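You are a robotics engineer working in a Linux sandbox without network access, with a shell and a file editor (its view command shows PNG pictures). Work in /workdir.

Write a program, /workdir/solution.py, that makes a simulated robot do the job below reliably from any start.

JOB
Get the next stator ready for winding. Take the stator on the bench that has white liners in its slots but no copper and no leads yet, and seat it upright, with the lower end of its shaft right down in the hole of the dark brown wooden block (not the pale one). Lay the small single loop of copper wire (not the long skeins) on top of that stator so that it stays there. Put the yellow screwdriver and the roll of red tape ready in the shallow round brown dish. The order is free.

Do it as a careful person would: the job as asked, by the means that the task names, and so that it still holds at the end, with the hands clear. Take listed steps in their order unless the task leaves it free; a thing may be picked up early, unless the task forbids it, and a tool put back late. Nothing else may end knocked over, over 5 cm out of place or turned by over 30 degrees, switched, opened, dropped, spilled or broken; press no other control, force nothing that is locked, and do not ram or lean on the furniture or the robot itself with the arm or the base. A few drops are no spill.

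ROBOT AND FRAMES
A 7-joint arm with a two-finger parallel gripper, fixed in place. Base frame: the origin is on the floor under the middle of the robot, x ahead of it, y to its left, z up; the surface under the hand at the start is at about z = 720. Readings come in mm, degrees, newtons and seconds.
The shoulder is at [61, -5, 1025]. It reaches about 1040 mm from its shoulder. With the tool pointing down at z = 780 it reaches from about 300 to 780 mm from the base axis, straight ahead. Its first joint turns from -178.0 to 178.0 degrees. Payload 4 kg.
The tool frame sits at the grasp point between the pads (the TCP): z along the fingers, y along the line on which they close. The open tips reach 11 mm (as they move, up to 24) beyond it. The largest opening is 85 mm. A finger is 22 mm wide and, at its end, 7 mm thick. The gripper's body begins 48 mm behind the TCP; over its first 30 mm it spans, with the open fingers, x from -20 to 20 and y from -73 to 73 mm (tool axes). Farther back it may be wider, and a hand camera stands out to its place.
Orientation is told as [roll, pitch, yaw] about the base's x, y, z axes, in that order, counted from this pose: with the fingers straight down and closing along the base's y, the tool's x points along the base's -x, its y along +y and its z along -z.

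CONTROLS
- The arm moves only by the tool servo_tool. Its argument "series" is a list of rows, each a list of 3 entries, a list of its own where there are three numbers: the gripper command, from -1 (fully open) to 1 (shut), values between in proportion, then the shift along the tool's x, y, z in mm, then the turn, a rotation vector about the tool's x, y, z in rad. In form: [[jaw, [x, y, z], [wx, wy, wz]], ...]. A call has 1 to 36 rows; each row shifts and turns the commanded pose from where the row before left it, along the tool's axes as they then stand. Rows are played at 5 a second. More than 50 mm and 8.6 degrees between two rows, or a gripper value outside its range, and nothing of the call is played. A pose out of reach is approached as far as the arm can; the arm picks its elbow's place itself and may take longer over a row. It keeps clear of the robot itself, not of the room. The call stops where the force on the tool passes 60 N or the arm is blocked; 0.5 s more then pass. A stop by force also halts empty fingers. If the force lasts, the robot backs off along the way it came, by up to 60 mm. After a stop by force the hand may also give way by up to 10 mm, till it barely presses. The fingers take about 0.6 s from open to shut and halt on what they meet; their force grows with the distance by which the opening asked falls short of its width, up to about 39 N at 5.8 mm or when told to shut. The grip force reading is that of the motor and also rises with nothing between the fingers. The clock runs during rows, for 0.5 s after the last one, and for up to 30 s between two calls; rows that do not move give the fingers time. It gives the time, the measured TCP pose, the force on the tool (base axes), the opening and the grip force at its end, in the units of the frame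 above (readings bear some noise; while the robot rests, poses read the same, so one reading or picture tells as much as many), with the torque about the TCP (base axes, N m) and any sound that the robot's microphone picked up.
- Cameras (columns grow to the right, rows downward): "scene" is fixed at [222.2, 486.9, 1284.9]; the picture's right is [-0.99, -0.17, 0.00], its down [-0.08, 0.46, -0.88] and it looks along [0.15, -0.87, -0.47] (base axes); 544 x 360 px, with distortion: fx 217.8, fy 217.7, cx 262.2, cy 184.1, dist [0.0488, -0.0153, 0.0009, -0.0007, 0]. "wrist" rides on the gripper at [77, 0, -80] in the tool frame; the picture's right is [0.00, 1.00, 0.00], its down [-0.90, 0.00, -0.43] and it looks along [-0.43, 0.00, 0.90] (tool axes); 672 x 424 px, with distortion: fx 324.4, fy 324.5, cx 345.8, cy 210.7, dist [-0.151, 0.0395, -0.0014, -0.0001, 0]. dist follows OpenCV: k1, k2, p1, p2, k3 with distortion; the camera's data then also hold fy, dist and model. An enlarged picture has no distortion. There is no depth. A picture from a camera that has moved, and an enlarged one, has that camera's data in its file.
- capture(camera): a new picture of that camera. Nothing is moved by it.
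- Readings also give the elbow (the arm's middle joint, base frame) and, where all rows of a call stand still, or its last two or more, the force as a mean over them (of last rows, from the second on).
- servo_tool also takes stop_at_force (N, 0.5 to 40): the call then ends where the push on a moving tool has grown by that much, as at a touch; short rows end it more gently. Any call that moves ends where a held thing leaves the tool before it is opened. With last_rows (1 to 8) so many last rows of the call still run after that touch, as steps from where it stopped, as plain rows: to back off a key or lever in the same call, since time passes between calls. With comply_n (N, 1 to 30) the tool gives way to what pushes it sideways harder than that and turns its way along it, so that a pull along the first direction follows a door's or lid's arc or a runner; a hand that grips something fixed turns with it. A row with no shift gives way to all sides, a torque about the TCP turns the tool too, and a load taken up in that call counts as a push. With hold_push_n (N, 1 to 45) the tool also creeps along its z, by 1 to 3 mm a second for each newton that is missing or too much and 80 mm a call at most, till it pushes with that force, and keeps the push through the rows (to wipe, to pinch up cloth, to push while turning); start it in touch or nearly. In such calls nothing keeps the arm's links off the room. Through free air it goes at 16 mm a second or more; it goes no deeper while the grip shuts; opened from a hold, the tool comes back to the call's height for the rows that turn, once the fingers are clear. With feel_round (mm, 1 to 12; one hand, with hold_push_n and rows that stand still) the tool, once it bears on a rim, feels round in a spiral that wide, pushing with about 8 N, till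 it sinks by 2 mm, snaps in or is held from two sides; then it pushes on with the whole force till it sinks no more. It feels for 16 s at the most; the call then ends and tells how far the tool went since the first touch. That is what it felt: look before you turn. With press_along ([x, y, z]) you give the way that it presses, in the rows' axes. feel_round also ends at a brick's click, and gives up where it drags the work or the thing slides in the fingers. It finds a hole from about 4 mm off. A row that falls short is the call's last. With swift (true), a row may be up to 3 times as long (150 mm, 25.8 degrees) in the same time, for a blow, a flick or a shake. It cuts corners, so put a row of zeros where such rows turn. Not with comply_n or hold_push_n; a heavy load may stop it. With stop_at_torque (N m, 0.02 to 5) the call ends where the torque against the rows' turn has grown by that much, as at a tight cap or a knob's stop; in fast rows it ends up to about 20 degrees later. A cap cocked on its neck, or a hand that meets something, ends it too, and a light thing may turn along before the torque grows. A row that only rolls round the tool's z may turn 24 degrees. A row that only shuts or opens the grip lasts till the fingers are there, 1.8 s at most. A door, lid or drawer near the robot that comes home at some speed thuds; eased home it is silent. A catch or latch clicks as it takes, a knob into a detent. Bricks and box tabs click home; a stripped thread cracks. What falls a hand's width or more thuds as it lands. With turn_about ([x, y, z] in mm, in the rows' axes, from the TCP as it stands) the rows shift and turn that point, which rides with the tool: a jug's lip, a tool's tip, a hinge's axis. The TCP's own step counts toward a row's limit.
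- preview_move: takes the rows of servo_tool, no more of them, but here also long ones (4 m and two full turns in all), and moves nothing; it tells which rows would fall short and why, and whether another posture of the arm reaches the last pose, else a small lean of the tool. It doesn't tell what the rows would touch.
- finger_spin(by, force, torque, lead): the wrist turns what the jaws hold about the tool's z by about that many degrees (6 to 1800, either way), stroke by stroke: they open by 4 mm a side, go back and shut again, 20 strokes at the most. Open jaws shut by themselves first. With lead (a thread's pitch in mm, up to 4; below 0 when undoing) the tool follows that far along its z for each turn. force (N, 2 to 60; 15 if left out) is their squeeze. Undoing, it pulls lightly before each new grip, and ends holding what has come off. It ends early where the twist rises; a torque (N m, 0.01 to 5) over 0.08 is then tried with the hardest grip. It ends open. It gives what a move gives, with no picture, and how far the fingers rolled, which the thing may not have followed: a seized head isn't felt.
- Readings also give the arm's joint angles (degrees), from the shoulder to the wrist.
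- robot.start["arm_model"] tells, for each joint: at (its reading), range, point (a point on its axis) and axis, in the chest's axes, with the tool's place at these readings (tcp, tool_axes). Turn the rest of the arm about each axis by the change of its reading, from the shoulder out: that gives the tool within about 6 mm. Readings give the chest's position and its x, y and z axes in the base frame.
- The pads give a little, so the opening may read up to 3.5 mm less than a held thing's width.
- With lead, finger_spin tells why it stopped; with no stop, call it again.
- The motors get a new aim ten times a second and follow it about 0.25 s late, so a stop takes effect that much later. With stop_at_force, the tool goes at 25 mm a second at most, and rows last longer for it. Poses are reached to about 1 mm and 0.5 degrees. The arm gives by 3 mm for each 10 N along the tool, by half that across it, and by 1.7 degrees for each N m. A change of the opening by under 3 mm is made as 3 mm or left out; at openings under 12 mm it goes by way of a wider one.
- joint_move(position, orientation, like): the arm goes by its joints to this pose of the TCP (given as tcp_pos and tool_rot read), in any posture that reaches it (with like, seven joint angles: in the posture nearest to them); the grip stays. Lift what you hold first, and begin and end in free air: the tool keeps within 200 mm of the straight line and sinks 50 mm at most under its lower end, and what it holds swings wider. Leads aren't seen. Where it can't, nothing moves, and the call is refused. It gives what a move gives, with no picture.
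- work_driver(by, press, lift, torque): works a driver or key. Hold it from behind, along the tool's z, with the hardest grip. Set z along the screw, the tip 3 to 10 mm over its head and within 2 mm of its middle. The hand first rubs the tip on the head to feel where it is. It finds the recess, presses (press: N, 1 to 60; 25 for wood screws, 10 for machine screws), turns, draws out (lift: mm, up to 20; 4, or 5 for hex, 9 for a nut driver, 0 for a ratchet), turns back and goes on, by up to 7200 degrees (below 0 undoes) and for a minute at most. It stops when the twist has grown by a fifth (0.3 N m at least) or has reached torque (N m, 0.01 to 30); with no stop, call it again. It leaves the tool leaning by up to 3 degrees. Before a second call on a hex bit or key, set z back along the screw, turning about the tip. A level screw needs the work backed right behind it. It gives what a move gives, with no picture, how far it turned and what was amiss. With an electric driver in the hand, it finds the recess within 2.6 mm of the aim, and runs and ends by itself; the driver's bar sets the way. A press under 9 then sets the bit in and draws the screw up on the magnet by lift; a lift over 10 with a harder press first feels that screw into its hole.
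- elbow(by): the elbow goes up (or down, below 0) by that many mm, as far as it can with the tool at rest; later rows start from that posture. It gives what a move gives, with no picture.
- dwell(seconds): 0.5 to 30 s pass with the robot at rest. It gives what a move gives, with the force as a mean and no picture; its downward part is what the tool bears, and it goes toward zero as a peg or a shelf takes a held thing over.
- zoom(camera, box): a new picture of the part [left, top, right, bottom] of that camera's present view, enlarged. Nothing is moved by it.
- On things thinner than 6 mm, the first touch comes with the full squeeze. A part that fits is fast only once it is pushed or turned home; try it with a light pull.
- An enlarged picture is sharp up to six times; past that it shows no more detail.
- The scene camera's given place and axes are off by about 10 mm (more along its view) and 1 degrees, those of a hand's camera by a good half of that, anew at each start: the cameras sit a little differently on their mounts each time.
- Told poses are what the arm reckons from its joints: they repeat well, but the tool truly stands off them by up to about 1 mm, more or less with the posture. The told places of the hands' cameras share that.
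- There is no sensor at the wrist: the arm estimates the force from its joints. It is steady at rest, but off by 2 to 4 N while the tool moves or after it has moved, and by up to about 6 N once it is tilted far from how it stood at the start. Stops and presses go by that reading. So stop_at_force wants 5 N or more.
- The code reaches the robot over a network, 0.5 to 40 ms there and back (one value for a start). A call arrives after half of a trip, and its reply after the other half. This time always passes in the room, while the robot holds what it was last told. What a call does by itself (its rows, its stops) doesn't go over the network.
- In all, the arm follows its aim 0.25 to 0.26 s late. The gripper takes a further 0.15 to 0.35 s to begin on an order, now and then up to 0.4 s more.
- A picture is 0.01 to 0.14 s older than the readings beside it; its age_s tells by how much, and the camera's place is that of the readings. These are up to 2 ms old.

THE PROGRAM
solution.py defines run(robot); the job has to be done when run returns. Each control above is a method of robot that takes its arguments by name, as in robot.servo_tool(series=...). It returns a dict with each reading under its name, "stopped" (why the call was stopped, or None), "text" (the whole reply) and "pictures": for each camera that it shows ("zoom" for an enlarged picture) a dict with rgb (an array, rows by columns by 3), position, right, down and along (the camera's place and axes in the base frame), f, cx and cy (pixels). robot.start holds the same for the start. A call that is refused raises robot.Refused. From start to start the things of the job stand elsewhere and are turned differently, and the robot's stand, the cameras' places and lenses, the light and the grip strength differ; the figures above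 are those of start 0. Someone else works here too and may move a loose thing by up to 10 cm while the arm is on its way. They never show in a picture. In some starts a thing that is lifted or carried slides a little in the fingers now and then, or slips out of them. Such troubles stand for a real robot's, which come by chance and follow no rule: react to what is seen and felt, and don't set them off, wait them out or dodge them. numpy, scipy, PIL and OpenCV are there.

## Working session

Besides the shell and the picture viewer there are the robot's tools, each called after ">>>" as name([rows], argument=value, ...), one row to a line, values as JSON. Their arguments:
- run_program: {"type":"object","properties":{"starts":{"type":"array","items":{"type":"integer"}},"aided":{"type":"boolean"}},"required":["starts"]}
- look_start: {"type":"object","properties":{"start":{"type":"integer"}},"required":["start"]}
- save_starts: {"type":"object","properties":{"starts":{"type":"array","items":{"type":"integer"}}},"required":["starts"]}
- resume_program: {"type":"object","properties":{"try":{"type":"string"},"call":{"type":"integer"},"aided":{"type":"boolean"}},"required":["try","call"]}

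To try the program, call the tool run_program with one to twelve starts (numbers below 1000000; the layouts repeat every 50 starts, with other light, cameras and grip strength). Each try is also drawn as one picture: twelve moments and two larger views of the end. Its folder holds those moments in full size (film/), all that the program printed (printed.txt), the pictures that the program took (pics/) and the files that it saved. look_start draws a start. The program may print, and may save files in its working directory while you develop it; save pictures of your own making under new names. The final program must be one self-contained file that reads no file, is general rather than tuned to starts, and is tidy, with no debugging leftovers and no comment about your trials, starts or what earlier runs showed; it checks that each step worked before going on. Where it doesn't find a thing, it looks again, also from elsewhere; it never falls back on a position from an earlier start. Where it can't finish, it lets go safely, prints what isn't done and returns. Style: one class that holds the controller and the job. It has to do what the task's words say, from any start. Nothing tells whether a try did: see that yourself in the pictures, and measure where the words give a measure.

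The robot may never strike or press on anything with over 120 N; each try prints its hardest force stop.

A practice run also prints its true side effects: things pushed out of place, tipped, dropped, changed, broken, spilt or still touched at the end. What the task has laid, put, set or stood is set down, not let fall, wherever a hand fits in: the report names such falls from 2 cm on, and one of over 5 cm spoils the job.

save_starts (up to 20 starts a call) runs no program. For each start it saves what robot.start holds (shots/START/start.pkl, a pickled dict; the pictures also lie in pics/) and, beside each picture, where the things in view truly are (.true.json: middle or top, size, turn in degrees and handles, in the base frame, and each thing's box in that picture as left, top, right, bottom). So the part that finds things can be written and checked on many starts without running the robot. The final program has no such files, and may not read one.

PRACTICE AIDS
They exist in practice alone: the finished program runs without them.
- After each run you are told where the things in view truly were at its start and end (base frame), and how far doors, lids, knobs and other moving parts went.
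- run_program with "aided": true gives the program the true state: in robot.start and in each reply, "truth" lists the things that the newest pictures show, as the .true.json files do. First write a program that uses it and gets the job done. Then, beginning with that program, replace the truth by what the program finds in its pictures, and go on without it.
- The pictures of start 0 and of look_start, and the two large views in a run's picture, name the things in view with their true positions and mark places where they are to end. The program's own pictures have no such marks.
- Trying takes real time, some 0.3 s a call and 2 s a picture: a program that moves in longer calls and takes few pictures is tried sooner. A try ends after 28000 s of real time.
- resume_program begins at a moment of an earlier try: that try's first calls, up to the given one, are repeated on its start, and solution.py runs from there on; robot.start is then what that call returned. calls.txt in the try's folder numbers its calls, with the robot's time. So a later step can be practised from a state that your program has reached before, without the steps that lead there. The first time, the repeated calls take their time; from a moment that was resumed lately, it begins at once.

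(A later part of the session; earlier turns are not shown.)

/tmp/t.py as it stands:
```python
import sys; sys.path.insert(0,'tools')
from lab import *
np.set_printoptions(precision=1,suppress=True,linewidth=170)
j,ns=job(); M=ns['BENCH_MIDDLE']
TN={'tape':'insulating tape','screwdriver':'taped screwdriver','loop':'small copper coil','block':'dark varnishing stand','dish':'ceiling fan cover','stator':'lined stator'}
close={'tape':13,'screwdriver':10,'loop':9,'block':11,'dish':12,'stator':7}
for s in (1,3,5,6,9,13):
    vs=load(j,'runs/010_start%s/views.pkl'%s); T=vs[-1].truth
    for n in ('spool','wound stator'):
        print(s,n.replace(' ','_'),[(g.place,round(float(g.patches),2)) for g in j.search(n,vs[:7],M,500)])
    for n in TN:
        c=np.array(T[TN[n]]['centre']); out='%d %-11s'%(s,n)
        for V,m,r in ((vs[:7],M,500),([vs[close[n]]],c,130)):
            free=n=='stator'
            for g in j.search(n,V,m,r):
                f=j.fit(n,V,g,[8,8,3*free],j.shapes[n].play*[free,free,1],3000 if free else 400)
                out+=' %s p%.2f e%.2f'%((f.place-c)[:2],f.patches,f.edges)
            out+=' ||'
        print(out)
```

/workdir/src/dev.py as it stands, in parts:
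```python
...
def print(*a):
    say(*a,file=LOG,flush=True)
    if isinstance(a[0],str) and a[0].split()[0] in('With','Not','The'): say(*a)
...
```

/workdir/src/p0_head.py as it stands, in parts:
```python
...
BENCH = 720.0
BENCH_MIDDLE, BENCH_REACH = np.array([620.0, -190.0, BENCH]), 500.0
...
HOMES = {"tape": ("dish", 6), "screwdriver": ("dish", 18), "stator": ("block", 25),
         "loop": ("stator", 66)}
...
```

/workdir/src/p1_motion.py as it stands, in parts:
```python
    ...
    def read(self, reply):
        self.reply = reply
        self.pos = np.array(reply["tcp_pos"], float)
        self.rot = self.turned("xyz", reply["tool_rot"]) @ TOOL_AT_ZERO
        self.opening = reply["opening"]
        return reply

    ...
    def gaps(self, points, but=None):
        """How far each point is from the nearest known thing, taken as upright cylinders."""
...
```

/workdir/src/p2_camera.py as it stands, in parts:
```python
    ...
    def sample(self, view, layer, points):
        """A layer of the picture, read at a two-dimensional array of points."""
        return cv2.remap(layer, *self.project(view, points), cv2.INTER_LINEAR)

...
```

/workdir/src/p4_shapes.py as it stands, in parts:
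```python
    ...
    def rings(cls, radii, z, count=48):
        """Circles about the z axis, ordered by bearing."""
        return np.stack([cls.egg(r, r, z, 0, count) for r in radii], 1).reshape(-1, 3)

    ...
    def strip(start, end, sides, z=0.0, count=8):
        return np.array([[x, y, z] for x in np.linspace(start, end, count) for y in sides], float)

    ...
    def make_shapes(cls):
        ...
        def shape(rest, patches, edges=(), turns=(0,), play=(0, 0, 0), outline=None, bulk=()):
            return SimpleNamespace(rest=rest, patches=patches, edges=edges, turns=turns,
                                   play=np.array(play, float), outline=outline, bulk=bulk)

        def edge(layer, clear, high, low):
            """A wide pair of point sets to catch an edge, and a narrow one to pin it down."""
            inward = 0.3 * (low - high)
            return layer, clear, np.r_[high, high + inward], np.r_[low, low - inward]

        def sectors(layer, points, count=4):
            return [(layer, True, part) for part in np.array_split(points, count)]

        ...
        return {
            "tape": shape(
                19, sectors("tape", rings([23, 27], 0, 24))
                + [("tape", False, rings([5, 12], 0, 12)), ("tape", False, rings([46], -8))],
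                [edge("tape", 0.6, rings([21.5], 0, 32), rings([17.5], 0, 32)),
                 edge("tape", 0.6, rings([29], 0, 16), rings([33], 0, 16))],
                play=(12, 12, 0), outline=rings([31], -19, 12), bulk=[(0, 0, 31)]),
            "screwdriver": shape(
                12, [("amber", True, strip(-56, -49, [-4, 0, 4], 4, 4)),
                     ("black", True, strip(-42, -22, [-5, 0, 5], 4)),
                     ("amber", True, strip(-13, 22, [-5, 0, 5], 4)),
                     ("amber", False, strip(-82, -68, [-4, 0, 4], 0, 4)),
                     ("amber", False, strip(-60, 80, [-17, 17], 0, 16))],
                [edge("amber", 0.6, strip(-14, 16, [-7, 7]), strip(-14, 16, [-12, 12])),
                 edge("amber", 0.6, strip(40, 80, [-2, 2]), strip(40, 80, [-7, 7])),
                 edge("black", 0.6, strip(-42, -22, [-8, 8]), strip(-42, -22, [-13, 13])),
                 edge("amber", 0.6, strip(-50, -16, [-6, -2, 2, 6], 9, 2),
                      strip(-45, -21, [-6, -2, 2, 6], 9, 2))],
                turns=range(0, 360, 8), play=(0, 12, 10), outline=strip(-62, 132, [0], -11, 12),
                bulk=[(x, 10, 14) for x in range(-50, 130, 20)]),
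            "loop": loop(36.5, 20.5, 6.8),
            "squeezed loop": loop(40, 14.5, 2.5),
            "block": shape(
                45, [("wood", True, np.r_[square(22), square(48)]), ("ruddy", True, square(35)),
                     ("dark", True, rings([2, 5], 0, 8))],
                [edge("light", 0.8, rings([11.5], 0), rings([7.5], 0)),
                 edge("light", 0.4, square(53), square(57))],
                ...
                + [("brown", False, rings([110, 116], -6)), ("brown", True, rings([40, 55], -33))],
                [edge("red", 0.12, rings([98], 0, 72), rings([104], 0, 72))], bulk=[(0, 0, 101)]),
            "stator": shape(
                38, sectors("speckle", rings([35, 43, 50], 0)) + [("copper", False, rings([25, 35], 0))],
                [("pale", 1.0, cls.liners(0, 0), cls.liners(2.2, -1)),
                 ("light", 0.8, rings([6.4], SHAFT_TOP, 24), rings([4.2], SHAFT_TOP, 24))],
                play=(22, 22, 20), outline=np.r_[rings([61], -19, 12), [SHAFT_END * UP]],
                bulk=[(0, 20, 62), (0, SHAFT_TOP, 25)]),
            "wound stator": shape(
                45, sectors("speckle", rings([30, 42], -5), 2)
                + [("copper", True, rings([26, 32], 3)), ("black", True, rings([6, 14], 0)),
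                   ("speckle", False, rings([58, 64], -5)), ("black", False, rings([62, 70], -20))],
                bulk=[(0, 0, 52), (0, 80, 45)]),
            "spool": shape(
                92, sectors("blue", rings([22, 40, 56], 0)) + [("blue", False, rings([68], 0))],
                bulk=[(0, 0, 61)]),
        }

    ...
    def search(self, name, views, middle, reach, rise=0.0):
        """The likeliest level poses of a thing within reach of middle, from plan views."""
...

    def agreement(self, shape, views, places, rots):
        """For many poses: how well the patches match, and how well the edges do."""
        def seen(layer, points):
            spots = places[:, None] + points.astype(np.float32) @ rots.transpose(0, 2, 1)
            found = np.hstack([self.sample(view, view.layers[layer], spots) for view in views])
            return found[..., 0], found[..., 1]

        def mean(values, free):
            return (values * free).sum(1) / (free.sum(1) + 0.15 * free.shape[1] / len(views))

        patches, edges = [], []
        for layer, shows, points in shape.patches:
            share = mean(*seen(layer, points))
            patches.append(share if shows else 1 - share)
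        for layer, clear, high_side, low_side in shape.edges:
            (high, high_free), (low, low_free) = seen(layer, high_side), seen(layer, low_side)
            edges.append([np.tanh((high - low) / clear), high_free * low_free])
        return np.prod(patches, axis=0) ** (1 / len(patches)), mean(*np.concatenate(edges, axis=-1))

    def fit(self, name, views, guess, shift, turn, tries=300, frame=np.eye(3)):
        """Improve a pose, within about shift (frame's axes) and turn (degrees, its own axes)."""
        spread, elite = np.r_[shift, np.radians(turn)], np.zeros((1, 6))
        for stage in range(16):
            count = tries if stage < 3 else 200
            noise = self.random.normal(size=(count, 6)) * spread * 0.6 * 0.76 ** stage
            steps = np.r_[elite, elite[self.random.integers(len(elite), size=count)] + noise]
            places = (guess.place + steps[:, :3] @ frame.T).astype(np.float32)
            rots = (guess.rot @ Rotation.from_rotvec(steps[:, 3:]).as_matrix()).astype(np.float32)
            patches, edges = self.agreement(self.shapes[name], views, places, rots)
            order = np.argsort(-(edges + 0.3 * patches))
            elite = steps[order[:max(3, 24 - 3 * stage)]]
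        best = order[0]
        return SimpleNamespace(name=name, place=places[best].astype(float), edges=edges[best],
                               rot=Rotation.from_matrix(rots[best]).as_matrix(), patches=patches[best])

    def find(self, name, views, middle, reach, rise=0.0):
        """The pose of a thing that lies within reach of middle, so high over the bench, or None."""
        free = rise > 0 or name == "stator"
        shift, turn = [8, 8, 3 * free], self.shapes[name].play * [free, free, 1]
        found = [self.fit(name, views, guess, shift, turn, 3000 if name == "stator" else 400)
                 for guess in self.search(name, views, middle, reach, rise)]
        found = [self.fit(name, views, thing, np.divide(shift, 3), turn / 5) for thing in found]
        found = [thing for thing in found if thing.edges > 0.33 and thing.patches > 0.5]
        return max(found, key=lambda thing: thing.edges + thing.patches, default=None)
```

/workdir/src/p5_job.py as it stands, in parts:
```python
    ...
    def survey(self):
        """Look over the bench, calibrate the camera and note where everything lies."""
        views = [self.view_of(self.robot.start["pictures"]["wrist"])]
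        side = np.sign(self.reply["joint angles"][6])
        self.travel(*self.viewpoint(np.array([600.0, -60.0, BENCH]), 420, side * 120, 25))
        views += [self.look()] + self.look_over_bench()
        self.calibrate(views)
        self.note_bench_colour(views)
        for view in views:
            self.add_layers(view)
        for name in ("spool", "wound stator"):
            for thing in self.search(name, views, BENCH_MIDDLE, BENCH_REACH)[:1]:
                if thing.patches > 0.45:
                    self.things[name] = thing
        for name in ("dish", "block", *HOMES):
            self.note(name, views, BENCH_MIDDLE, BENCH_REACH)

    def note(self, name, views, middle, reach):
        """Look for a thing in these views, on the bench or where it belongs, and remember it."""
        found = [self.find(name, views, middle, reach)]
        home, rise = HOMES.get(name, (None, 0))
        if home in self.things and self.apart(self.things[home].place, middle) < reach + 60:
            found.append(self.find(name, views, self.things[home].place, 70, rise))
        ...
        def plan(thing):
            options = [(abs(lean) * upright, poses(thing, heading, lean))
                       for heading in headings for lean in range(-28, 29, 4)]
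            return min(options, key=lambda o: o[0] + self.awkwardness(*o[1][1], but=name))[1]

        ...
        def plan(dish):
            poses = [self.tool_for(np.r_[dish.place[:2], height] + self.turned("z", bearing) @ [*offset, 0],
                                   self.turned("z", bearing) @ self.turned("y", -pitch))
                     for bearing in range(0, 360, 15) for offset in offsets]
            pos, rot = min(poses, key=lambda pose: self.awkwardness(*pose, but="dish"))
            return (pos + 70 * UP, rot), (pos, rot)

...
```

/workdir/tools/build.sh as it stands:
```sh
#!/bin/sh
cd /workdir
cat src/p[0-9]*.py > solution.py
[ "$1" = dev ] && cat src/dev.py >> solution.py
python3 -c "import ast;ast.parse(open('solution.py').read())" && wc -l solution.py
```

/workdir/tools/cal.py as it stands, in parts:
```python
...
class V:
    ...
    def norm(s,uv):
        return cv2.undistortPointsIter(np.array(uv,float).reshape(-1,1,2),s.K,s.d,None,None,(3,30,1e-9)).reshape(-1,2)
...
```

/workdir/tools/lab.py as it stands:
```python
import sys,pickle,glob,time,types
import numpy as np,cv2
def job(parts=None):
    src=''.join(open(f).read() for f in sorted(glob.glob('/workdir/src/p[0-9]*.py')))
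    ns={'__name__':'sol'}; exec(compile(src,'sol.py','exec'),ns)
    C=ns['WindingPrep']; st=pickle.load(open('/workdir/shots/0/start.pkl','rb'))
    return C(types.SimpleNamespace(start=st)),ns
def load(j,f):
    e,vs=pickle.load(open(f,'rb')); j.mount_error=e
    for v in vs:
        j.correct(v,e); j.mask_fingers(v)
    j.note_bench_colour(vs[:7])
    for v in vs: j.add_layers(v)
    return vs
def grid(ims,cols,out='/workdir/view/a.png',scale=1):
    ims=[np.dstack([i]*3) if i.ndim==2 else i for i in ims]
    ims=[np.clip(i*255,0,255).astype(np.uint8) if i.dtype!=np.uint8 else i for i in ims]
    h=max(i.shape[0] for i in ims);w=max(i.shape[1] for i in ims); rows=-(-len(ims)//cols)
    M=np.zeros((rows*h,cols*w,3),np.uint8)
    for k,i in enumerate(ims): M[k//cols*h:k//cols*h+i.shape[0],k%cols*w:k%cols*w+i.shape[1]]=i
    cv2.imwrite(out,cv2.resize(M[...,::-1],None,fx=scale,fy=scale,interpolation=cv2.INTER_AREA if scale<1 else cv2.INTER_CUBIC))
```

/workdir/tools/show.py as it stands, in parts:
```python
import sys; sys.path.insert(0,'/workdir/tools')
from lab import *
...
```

```bash
cd /workdir; python3 - <<'E'
import sys,re; sys.path.insert(0,'/workdir/tools'); from sub import *
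f='src/p4_shapes.py'
s=open(f).read()
a=s.index('        def edge(layer'); b=s.index('        def sectors(')
s=s[:a]+s[b:]
s=s.replace('edge("','("')
s=s.replace('''                 ("amber", 0.6, strip(-50, -16, [-6, -2, 2, 6], 9, 2),
                      strip(-45''','''                 ("amber", 0.6, strip(-50, -16, [-6, -2, 2, 6], 9, 2),
                  strip(-45''')
s=s.replace('''    def agreement(self, shape, views, places, rots):
        """For many poses: how well the patches match, and how well the edges do."""''','''    def agreement(self, shape, views, places, rots, gap=9.0):
        """For many poses: how well the patches match, and the edges, read across at most gap."""''')
s=s.replace('''            (high, high_free), (low, low_free) = seen(layer, high_side), seen(layer, low_side)
''','''            across = low_side - high_side
            inward = across * np.maximum(0, 1 - gap / np.linalg.norm(across, axis=1))[:, None] / 2
            high, high_free = seen(layer, high_side + inward)
            low, low_free = seen(layer, low_side - inward)
''')
s=s.replace('''            patches, edges = self.agreement(self.shapes[name], views, places, rots)
            order = np.argsort(-(edges + 0.3 * patches))
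            elite = steps[order[:max(3, 24 - 3 * stage)]]
        best = order[0]
        return SimpleNamespace(name=name, place=places[best].astype(float), edges=edges[best],
                               rot=Rotation.from_matrix(rots[best]).as_matrix(), patches=patches[best])
''','''            gap = np.interp(stage, [4, 12], [6.0, 2.4])
            patches, edges = self.agreement(self.shapes[name], views, places, rots, gap)
            order = np.argsort(-(edges + 0.3 * patches))
            elite = steps[order[:max(3, 24 - 3 * stage)]]
        places, rots = places[order[:1]], rots[order[:1]]
        (patches,), (edges,) = self.agreement(self.shapes[name], views, places, rots)
        return SimpleNamespace(place=places[0].astype(float), patches=patches, edges=edges,
                               rot=Rotation.from_matrix(rots[0]).as_matrix())
''')
s=s.replace('''                12, [("amber", True, strip(-56''','''                10, [("amber", True, strip(-56''').replace("strip(-62, 132, [0], -11, 12)","strip(-62, 132, [0], -10, 12)")
open(f,'w').write(s)
E
grep -n "\.name" src/p5_job.py | head -30; time python3 /tmp/t.py
```

```text
113:            raise RuntimeError(f"the {self.held.name} has slipped out of the fingers")
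119:                raise RuntimeError(f"the {self.held.name} is not seen where it was held")
126:        self.things[self.held.name] = self.in_hand()
142:            thing = self.things[self.held.name] = self.in_hand()
143:            thing.place[2] = BENCH + self.shapes[self.held.name].rest
200:        name = self.held.name
1 spool [(array([885., 155., 812.]), 0.84), (array([862.5, 142.5, 812. ]), 0.7), (array([905., 140., 812.]), 0.67)]
1 wound_stator [(array([815. , -72.5, 765. ]), 0.64), (array([1030., -270.,  765.]), 0.49), (array([ 330. , -117.5,  765. ]), 0.48)]
1 tape        [1.5 1.2] p0.92 e0.60 [384.8 213.7] p0.66 e0.17 [384.9 213.7] p0.66 e0.18 || [-0.8  0.4] p0.91 e0.80 ||
1 screwdriver [-33.3 -11.6] p0.87 e0.56 [-91.4 -37.4] p0.59 e0.31 [319.9  85.9] p0.61 e0.08 || [-31.3 -11.9] p0.91 e0.70 [-91.5 -36.9] p0.51 e0.55 [-22.2  -9. ] p0.39 e0.30 ||
1 loop        [ 0.8 -0.3] p0.90 e0.70 [  67.6 -380.7] p0.64 e0.19 [ 115.5 -346.4] p0.69 e0.21 || [0.9 0.3] p0.89 e0.65 ||
1 block       [ 0.4 -0.2] p0.84 e0.72 [63.7 -5.4] p0.58 e0.22 [ 679.5 -250.3] p0.52 e0.26 || [0.2 0.4] p0.81 e0.70 [63.9  2.7] p0.32 e0.24 [63.9 -8. ] p0.34 e0.21 ||
1 dish        [3.5 1. ] p0.76 e0.36 [-11.1  -5.1] p0.75 e0.34 [-11.1  -5.1] p0.75 e0.34 || [-1.6 -0.2] p0.71 e0.76 [-1.6 -0.3] p0.71 e0.76 [-1.6 -0.2] p0.71 e0.76 ||
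1 stator      [-3.1  5.9] p0.91 e0.44 [ 151.6 -305.6] p0.79 e0.11 [ 136.8 -265.4] p0.74 e0.10 || [-3.6  5.7] p0.75 e0.63 [-2.6  6. ] p0.75 e0.50 [-3.7  5.7] p0.75 e0.63 ||
3 spool [(array([885. , 152.5, 812. ]), 0.86), (array([910., 150., 812.]), 0.7), (array([860. , 147.5, 812. ]), 0.7)]
3 wound_stator [(array([820. , -82.5, 765. ]), 0.6), (array([1017.5, -270. ,  765. ]), 0.5), (array([ 352.5, -122.5,  765. ]), 0.47)]
3 tape        [ 0.2 -0.8] p0.91 e0.69 [236.6 339.3] p0.68 e0.16 [242.3 342.8] p0.67 e0.16 || [-0.8 -1.3] p0.91 e0.81 ||
3 screwdriver [-31.8 -13.1] p0.85 e0.47 [375.6  35.6] p0.63 e0.13 [305.5 134.8] p0.60 e0.06 || [-31.3 -11.9] p0.91 e0.72 [-91.9 -34.7] p0.51 e0.54 [-16.8  -7.9] p0.58 e0.30 ||
3 loop        [2.1 0.5] p0.81 e0.63 [ 108.1 -386.5] p0.64 e0.24 [  74.7 -380. ] p0.66 e0.24 || [1.4 0.5] p0.91 e0.67 [0.1 1. ] p0.67 e0.29 ||
3 block       [2.3 0.7] p0.86 e0.73 [ 658.2 -248. ] p0.49 e0.16 [65.6 -2.7] p0.54 e0.21 || [1.6 1.1] p0.85 e0.70 [ 65.5 -10.5] p0.33 e0.22 [ 36.6 -62.9] p0.47 e0.11 ||
3 dish        [5.2 2.6] p0.86 e0.49 [5.2 2.7] p0.86 e0.49 [5.2 2.7] p0.86 e0.49 || [ 0.6 -1.3] p0.78 e0.79 [ 0.5 -1.3] p0.78 e0.79 [ 0.6 -1.3] p0.78 e0.79 ||
3 stator      [-2.4  5.8] p0.92 e0.38 [ 139.5 -295.1] p0.83 e0.09 [ 142.4 -268.3] p0.78 e0.11 || [-2.3  5.4] p0.74 e0.62 [-2.3  5.4] p0.74 e0.62 [-1.8  5.4] p0.74 e0.61 ||
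5 spool [(array([885. , 152.5, 812. ]), 0.87), (array([860. , 147.5, 812. ]), 0.69), (array([910. , 152.5, 812. ]), 0.68)]
5 wound_stator [(array([817.5, -75. , 765. ]), 0.56), (array([ 367.5, -145. ,  765. ]), 0.51), (array([1085. , -322.5,  765. ]), 0.51)]
5 tape        [1.1 2.3] p0.86 e0.57 [435.9 244.6] p0.67 e0.19 [435.9 244.6] p0.67 e0.19 || [ 0.4 -1.4] p0.91 e0.62 ||
5 screwdriver [-32.2 -12.8] p0.84 e0.53 [323.8  96.4] p0.58 e0.11 [-90.7 -38.6] p0.56 e0.33 || [-32.  -12.2] p0.87 e0.70 [-92.4 -36.3] p0.45 e0.51 [24.1  3.2] p0.32 e0.10 ||
5 loop        [ 0.9 -0.2] p0.85 e0.71 [  93.7 -391.4] p0.67 e0.25 [ 370.4 -355.6] p0.64 e0.18 || [1.2 0. ] p0.90 e0.65 ||
5 block       [-0.1  0.5] p0.90 e0.75 [ 63.5 -26.6] p0.57 e0.20 [ 63.5 -27.1] p0.57 e0.20 || [ 0.1 -0.3] p0.87 e0.70 [64.3 -0.7] p0.34 e0.25 [64.4 -0.7] p0.34 e0.25 ||
5 dish        [ 1.7 -2.3] p0.79 e0.56 [ 1.6 -2.3] p0.79 e0.56 [ 1.6 -2.4] p0.79 e0.56 || [-0.1 -0.8] p0.76 e0.78 [ 5.2 14.4] p0.70 e0.31 [-0.  -0.8] p0.76 e0.78 ||
5 stator      [-3.3  6.1] p0.91 e0.39 [-3.1  6.2] p0.91 e0.39 [ 170.2 -312.3] p0.76 e0.08 || [-3.6  5.8] p0.75 e0.60 [-3.6  5.8] p0.75 e0.60 [-3.8  5.8] p0.75 e0.60 ||
6 spool [(array([885., 250., 812.]), 0.88), (array([900., 270., 812.]), 0.69), (array([860., 245., 812.]), 0.66)]
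6 wound_stator [(array([820.,  25., 765.]), 0.56), (array([347.5, -65. , 765. ]), 0.49), (array([1090., -300.,  765.]), 0.49)]
6 tape        [0.4 2.4] p0.96 e0.62 [344.5 366.7] p0.64 e0.20 [326.1 357.3] p0.61 e0.22 || [-0.4 -0.3] p0.91 e0.65 ||
6 screwdriver [-32.7 -11.7] p0.86 e0.53 [-92.7 -37.1] p0.54 e0.32 [333.4  82.4] p0.56 e0.12 || [-31.9 -11.6] p0.87 e0.71 [-92.5 -35.7] p0.47 e0.53 [-20.  -8.] p0.54 e0.32 ||
6 loop        [0.6 0.3] p0.78 e0.62 [ 100.3 -379.6] p0.72 e0.26 [ 248.5 -588.7] p0.60 e0.16 || [0.5 0.7] p0.90 e0.66 ||
6 block       [-0.2  0.2] p0.73 e0.65 [ 692.2 -266.8] p0.46 e0.25 [  75.5 -851.4] p0.52 e0.20 || [-0.1  0.9] p0.84 e0.69 [63.6 -0.7] p0.23 e0.26 [ -9.8 -62.7] p0.43 e0.15 ||
6 dish        [ 1.5 -0.4] p0.71 e0.60 [ 1.5 -0.5] p0.71 e0.60 [ 1.5 -0.5] p0.71 e0.60 || [-0.3  0.7] p0.78 e0.78 [-0.3  0.7] p0.78 e0.78 [-0.2  0.6] p0.78 e0.78 ||
6 stator      [-4.2  6.9] p0.91 e0.42 [-1.5  8.2] p0.91 e0.31 [-4.3  6.8] p0.92 e0.42 || [-3.9  6.6] p0.75 e0.60 [-4.   6.7] p0.76 e0.60 [-3.1  6.7] p0.75 e0.56 ||
9 spool [(array([885. , 152.5, 812. ]), 0.85), (array([860., 145., 812.]), 0.69), (array([900. , 172.5, 812. ]), 0.66)]
9 wound_stator [(array([817.5, -70. , 765. ]), 0.6), (array([ 292.5, -277.5,  765. ]), 0.51), (array([1072.5,   65. ,  765. ]), 0.5)]
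9 tape        [2.2 0.5] p0.87 e0.55 [178.  302.9] p0.66 e0.19 [178.  302.8] p0.66 e0.19 || [1.4 0.4] p0.86 e0.61 ||
9 screwdriver [-32.6 -11.6] p0.88 e0.54 [346.9 113.1] p0.60 e0.06 [367.  166.8] p0.62 e0.05 || [-31.4 -11.5] p0.91 e0.68 [-92.5 -35.4] p0.46 e0.58 [-92.4 -36. ] p0.48 e0.57 ||
9 loop        [1.5 0.8] p0.92 e0.78 [  93.  -390.7] p0.66 e0.25 [ 350.2 -323.1] p0.65 e0.20 || [1.  0.5] p0.88 e0.66 ||
9 block       [ 0.4 -0. ] p0.78 e0.72 [657. -94.] p0.51 e0.18 [677.7 -97.1] p0.49 e0.19 || [0.6 0.2] p0.70 e0.68 ||
9 dish        [-0.1 -1.6] p0.78 e0.48 [-0.1 -1.5] p0.78 e0.47 [-0.  -1.6] p0.78 e0.47 || [ 0.3 -0.7] p0.77 e0.74 [ 0.3 -0.8] p0.77 e0.74 [13.6  7.4] p0.70 e0.33 ||
9 stator      [-3.4  7.2] p0.90 e0.47 [ 167.2 -303.8] p0.79 e0.08 [-3.7  7.2] p0.90 e0.46 || [-3.   6.4] p0.76 e0.59 [-3.2  6.4] p0.76 e0.60 [-2.9  6.3] p0.76 e0.59 ||
13 spool [(array([887.5, 202.5, 812. ]), 0.85), (array([862.5, 200. , 812. ]), 0.67), (array([880. , 177.5, 812. ]), 0.64)]
13 wound_stator [(array([817.5, -30. , 765. ]), 0.58), (array([335., -85., 765.]), 0.48), (array([ 317.5, -105. ,  765. ]), 0.46)]
13 tape        [ 1.2 -0.3] p0.77 e0.53 [488.2  91. ] p0.64 e0.23 [488.2  91. ] p0.64 e0.23 || [-0.7 -1. ] p0.88 e0.62 ||
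13 screwdriver [-33.1 -12.1] p0.84 e0.52 [314.5  67.3] p0.61 e0.07 [-92.5 -37.7] p0.59 e0.32 || [-32.  -12.1] p0.90 e0.69 [-93.4 -35.3] p0.48 e0.52 [-20.5  -8.3] p0.53 e0.34 ||
13 loop        [0.1 0.3] p0.81 e0.68 [ 103.9 -385.8] p0.69 e0.23 [407.2  42.9] p0.66 e0.18 || [0.4 0.2] p0.89 e0.66 ||
13 block       [-0.5  0.5] p0.72 e0.69 [ 655.2 -109.9] p0.42 e0.29 [ 658.4 -259.5] p0.49 e0.17 || [-0.3  0.4] p0.82 e0.68 [ 60.8 -15.9] p0.51 e0.15 [ 29.6 -63.8] p0.48 e0.10 ||
13 dish        [ 0.9 -1.1] p0.73 e0.54 [ 0.9 -1.1] p0.73 e0.54 [ 0.9 -1.1] p0.73 e0.54 || [-0.5 -0.7] p0.77 e0.76 [-0.5 -0.7] p0.77 e0.75 [  1.8 -15.2] p0.67 e0.38 ||
13 stator      [-4.1  6.3] p0.90 e0.42 [-3.6  6.3] p0.90 e0.42 [-4.3  6.3] p0.90 e0.42 || [-4.  6.] p0.74 e0.60 [-4.2  6. ] p0.74 e0.61 [-4.4  7.2] p0.75 e0.28 ||
real	1m47.877s
user	1m51.166s
sys	0m1.703s
```

```bash
cd /workdir; cat > /tmp/w.py <<'E'
import sys; sys.path.insert(0,'tools')
from lab import *
j,ns=job(); ims=[]
for s,dy in ((1,0),(6,100)):
    vs=load(j,'runs/010_start%s/views.pkl'%s)
    g=j.plan([815,-72+dy],100,1.0,765)
    for v in vs[:7]:
        ims.append(j.sample(v,v.rgb,g))
    for L in ('speckle','copper','black','pale','light','dark','brown'):
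        seen=np.array([j.sample(v,v.layers[L],g) for v in vs[:7]]); ims.append((seen[...,0]*seen[...,1]).sum(0)/np.maximum(seen[...,1].sum(0),1))
grid(ims,7)
E
python3 /tmp/w.py
```

```text
(no output)
```

View /workdir/view/a.png

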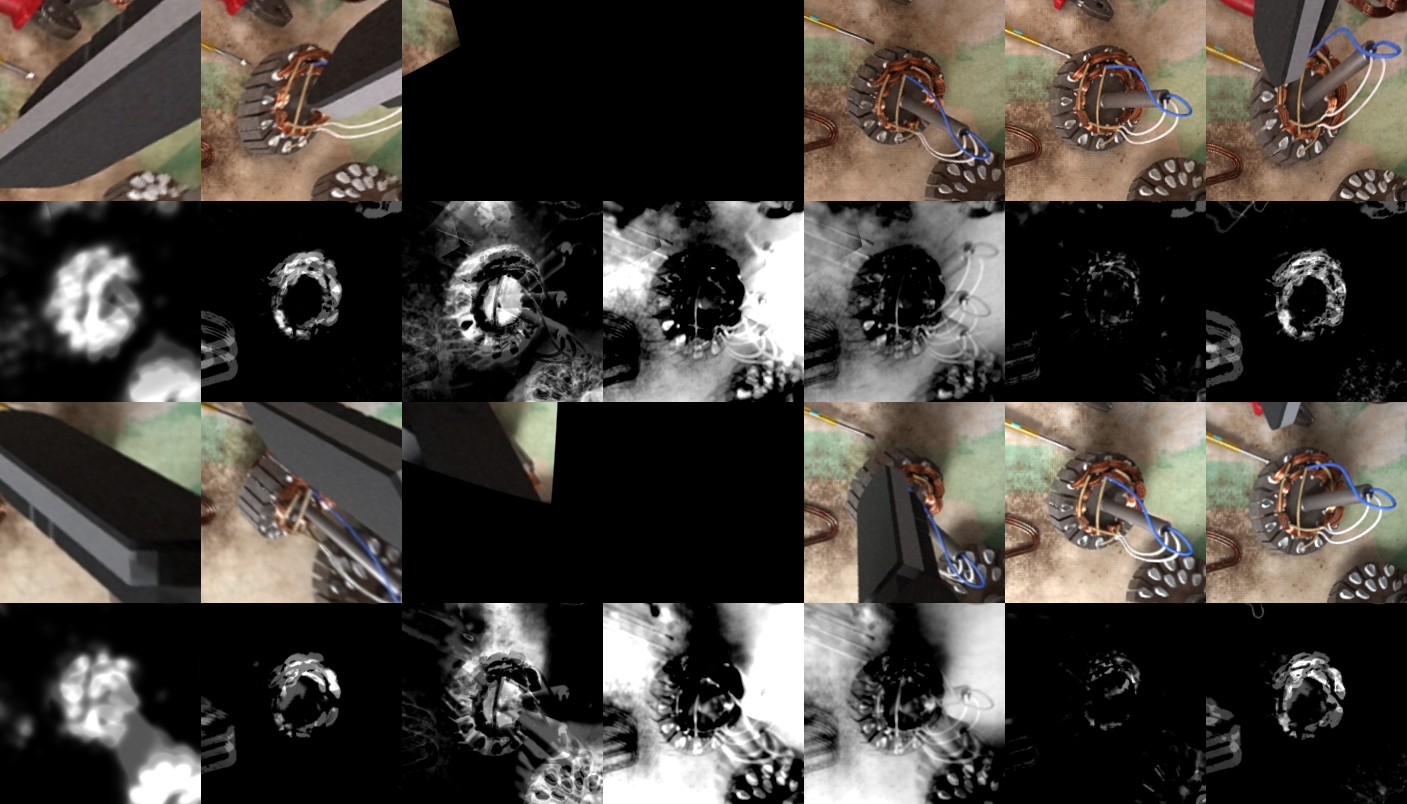

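```bash
cd /workdir; python3 - <<'E'
import sys,re; sys.path.insert(0,'/workdir/tools'); from sub import *
f='src/p4_shapes.py'
s=open(f).read()
a=s.index('            "wound stator": shape('); b=s.index('            "spool": shape(')
s=s[:a]+'''            "wound stator": shape(
                45, sectors("speckle", rings([20, 30, 40], -3), 3) + sectors("copper", rings([26, 32], 3), 2)
                + [("copper", False, rings([6, 14, 52], 0)), ("speckle", False, rings([58, 64], -5))],
                bulk=[(0, 0, 52), (0, 80, 45)]),
'''+s[b:]
s=s.replace('''        found = [thing for thing in found if thing.edges > 0.33 and thing.patches > 0.5]''','''        enough = 0.33 if len(views) == 1 else 0.26
        found = [thing for thing in found if thing.edges > enough and thing.patches > 0.5]''')
open(f,'w').write(s)
E
cat > /tmp/w2.py <<'E'
import sys; sys.path.insert(0,'tools')
from lab import *
np.set_printoptions(precision=1,suppress=True,linewidth=170)
j,ns=job(); M=ns['BENCH_MIDDLE']
for s in (1,3,5,6,9,13):
    vs=load(j,'runs/010_start%s/views.pkl'%s)
    print(s,[(g.place[:2],round(float(g.patches),2)) for g in j.search('wound stator',vs[:7],M,500)])
E
python3 /tmp/w2.py
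```

```text
1 [(array([ 785. , -322.5]), 0.61), (array([815. , -72.5]), 0.6), (array([ 785. , -297.5]), 0.54)]
3 [(array([ 782.5, -330. ]), 0.64), (array([ 785., -305.]), 0.59), (array([815. , -77.5]), 0.55)]
5 [(array([ 797.5, -332.5]), 0.56), (array([ 785., -355.]), 0.55), (array([ 365. , -142.5]), 0.55)]
6 [(array([ 790. , -227.5]), 0.55), (array([ 790. , -202.5]), 0.53), (array([820.,  25.]), 0.53)]
9 [(array([ 780. , -332.5]), 0.56), (array([ 772.5, -382.5]), 0.55), (array([817.5, -70. ]), 0.55)]
13 [(array([ 782.5, -285. ]), 0.54), (array([815. , -22.5]), 0.53), (array([ 802.5, -267.5]), 0.52)]
```

```bash
cd /workdir; cat > /tmp/w2.py <<'E'
import sys; sys.path.insert(0,'tools')
from lab import *
np.set_printoptions(precision=1,suppress=True,linewidth=170)
j,ns=job(); M=ns['BENCH_MIDDLE']; rings=j.rings
def sectors(layer, points, count=4): return [(layer, True, part) for part in np.array_split(points, count)]
V={
'a':sectors("speckle", rings([20,30, 40], -3), 3)+ [("copper", True, rings([26, 32], 3)), ("black", True, rings([6, 14], 0)),("copper", False, rings([6, 14], 0)),("copper", False, rings([52,58], -5)),("speckle", False, rings([58, 64], -5)), ("black", False, rings([62, 70], -20))],
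'b':sectors("speckle", rings([20,30, 40], -3), 4)+ [("copper", True, rings([26, 32], 3)), ("black", True, rings([6, 14], 0)),("black", True, rings([44, 48], -12)),("copper", False, rings([6, 14], 0)),("speckle", False, rings([58, 64], -5)), ("black", False, rings([62, 70], -20))],
'c':sectors("speckle", rings([20,30, 40], -3), 4)+ [("copper", True, rings([26, 32], 3)), ("black", True, rings([6, 14], 0)),("copper", False, rings([6, 14], 0)),("copper", False, rings([52,58], -5)),("ruddy", False, rings([58, 64], -25)), ("black", False, rings([62, 70], -20))],
}
for s in (1,3,5,6,9,13):
    vs=load(j,'runs/010_start%s/views.pkl'%s)
    for k,p in V.items():
        j.shapes['wound stator'].patches=p
        print(s,k,[(g.place[:2],round(float(g.patches),2)) for g in j.search('wound stator',vs[:7],M,500)])
E
python3 /tmp/w2.py | sed 's/array//g' | sort -k2,2
```

```text
1 a [(([815. , -72.5]), 0.71), (([1030., -270.]), 0.58), (([ 327.5, -117.5]), 0.56)]
13 a [(([817.5, -30. ]), 0.66), (([332.5, -85. ]), 0.56), (([900. ,  82.5]), 0.55)]
3 a [(([817.5, -77.5]), 0.68), (([1017.5, -270. ]), 0.59), (([ 997.5, -255. ]), 0.56)]
5 a [(([817.5, -75. ]), 0.66), (([ 370., -145.]), 0.59), (([1072.5, -317.5]), 0.57)]
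6 a [(([817.5,  25. ]), 0.65), (([345. , -57.5]), 0.59), (([895. , 187.5]), 0.57)]
9 a [(([817.5, -70. ]), 0.66), (([1080. , -312.5]), 0.58), (([1032.5, -270. ]), 0.57)]
1 b [(([815. , -72.5]), 0.63), (([1025. , -262.5]), 0.55), (([1050., -270.]), 0.52)]
13 b [(([817.5, -30. ]), 0.57), (([900. ,  82.5]), 0.51), (([ 910. , -507.5]), 0.49)]
3 b [(([820. , -82.5]), 0.6), (([1022.5, -265. ]), 0.57), (([1000. , -252.5]), 0.53)]
5 b [(([817.5, -75. ]), 0.56), (([ 367.5, -145. ]), 0.51), (([1072.5, -317.5]), 0.5)]
6 b [(([817.5,  20. ]), 0.58), (([895. , 187.5]), 0.53), (([1055., -335.]), 0.52)]
9 b [(([815., -70.]), 0.6), (([1030. , -267.5]), 0.55), (([1055., -275.]), 0.51)]
1 c [(([815. , -72.5]), 0.65), (([895. ,  37.5]), 0.51), (([1025. , -262.5]), 0.51)]
13 c [(([817.5, -27.5]), 0.61), (([900. ,  82.5]), 0.55), (([917.5, 130. ]), 0.5)]
3 c [(([815. , -77.5]), 0.63), (([1010. , -262.5]), 0.51), (([895.,  35.]), 0.51)]
5 c [(([817.5, -75. ]), 0.62), (([1072.5, -317.5]), 0.5), (([ 370., -145.]), 0.5)]
6 c [(([817.5,  25. ]), 0.61), (([900., 185.]), 0.54), (([1082.5,   60. ]), 0.5)]
9 c [(([817.5, -70. ]), 0.62), (([1030. , -267.5]), 0.49), (([792.5, -67.5]), 0.49)]
```

```bash
cd /workdir; python3 - <<'E'
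import sys,re; sys.path.insert(0,'/workdir/tools'); from sub import *
f='src/p4_shapes.py'
s=open(f).read()
a=s.index('            "wound stator": shape('); b=s.index('            "spool": shape(')
s=s[:a]+'''            "wound stator": shape(
                45, sectors("speckle", rings([20, 30, 40], -3), 3)
                + [("copper", True, rings([26, 32], 3)), ("black", True, rings([6, 14], 0)),
                   ("copper", False, rings([6, 14], 0)), ("copper", False, rings([52, 58], -5)),
                   ("speckle", False, rings([58, 64], -5)), ("black", False, rings([62, 70], -20)),
                   ("ruddy", False, rings([58, 64], -25))],
                bulk=[(0, 0, 52), (0, 80, 45)]),
'''+s[b:]
open(f,'w').write(s)
sub('src/p5_job.py','''        for name in ("spool", "wound stator"):
            for thing in self.search(name, views, BENCH_MIDDLE, BENCH_REACH)[:1]:
                if thing.patches > 0.45:
                    self.things[name] = thing
        for name in ("dish", "block", *HOMES):
            self.note(name, views, BENCH_MIDDLE, BENCH_REACH)
''','''        for name in ("dish", "block", *HOMES):
            self.note(name, views, BENCH_MIDDLE, BENCH_REACH)
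        for name in ("spool", "wound stator"):
            for thing in self.search(name, views, BENCH_MIDDLE, BENCH_REACH):
                if thing.patches > 0.5 and self.gaps(np.array([[*thing.place[:2], BENCH]]))[0] > 20:
                    self.things[name] = thing
                    break
''')
E
tools/build.sh dev
```

```text
990 solution.pyTraceback (most recent call last):
  File "<stdin>", line 14, in <module>
  File "/workdir/tools/sub.py", line 2, in sub
    s=open('/workdir/src/'+f).read()
      ~~~~^^^^^^^^^^^^^^^^^^^
FileNotFoundError: [Errno 2] No such file or directory: '/workdir/src/src/p5_job.py'
```

>>> run_program(starts=[1], aided=true)

```text
start 1: the program ran to its end; ended at 237 s after 131 calls; force stops 0; side effects: none; picture: runs/013_start1/film.png
truly, at the start (base frame, mm): taped screwdriver middle [706.0, -168.0, 729.0], turned 21.0 degrees; ceiling fan cover middle [307.0, -127.0, 740.0], turned 30.0 degrees; insulating tape middle [357.0, -460.0, 729.0], turned 96.0 degrees; lined stator middle [909.0, 33.0, 776.0], turned -81.0 degrees; dark varnishing stand bore top [430.0, 80.0, 744.0], turned -90.0 degrees; small copper coil middle [714.0, -34.0, 723.0]; dark varnishing stand middle [430.0, 80.0, 742.0], turned -90.0 degrees
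truly, at the end (base frame, mm): taped screwdriver middle [279.0, -118.0, 751.0], turned -167.0 degrees; ceiling fan cover middle [307.0, -129.0, 740.0], turned 30.0 degrees; insulating tape middle [293.0, -168.0, 733.0], turned 94.0 degrees; lined stator middle [431.0, 81.0, 802.0], turned 5.0 degrees; small copper coil middle [435.0, 81.0, 794.0]; stator bearing middle [431.0, 81.0, 799.0], turned to 0.2 degrees (shut 0.0, open 360.0); dark varnishing stand middle [430.0, 80.0, 742.0], turned -90.0 degrees; tool drawer middle [410.0, -101.0, 586.0], slid to 0.0 (shut 0.0, open 320.0); woven sack middle [757.0, -93.0, 721.0], its own corners [[539.0, 196.0, 721.0], [558.0, -380.0, 722.0], [982.0, -398.0, 721.0], [995.0, 216.0, 721.0]], 100% lying open; stator lead middle [826.0, -62.0, 825.0]; flowered oilcloth middle [762.0, -107.0, 720.0], its own corners [[550.0, 186.0, 720.0], [566.0, -407.0, 720.0], [978.0, -413.0, 720.0], [985.0, 194.0, 720.0]], 100% lying open
truly, parts that move: pliers handle turns from 0 (shut) to 32 (open) degrees: -0 at the start, -0 to -0 on the way, 0 at the end; stator bearing turns from 0 (shut) to 360 (open) degrees: 0 at the start, 0 to 0.2 on the way, 0.2 at the end; tape drawer slides from 0 (shut) to 320 (open) mm: 0 at the start, 0 to 0 on the way, 0 at the end; tool drawer slides from 0 (shut) to 320 (open) mm: 0 at the start, 0 to 0 on the way, 0 at the end
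With the screwdriver: stopped in row 2: the held thing left the tool; the commanded pose is now the measured one.
The job is done.
```

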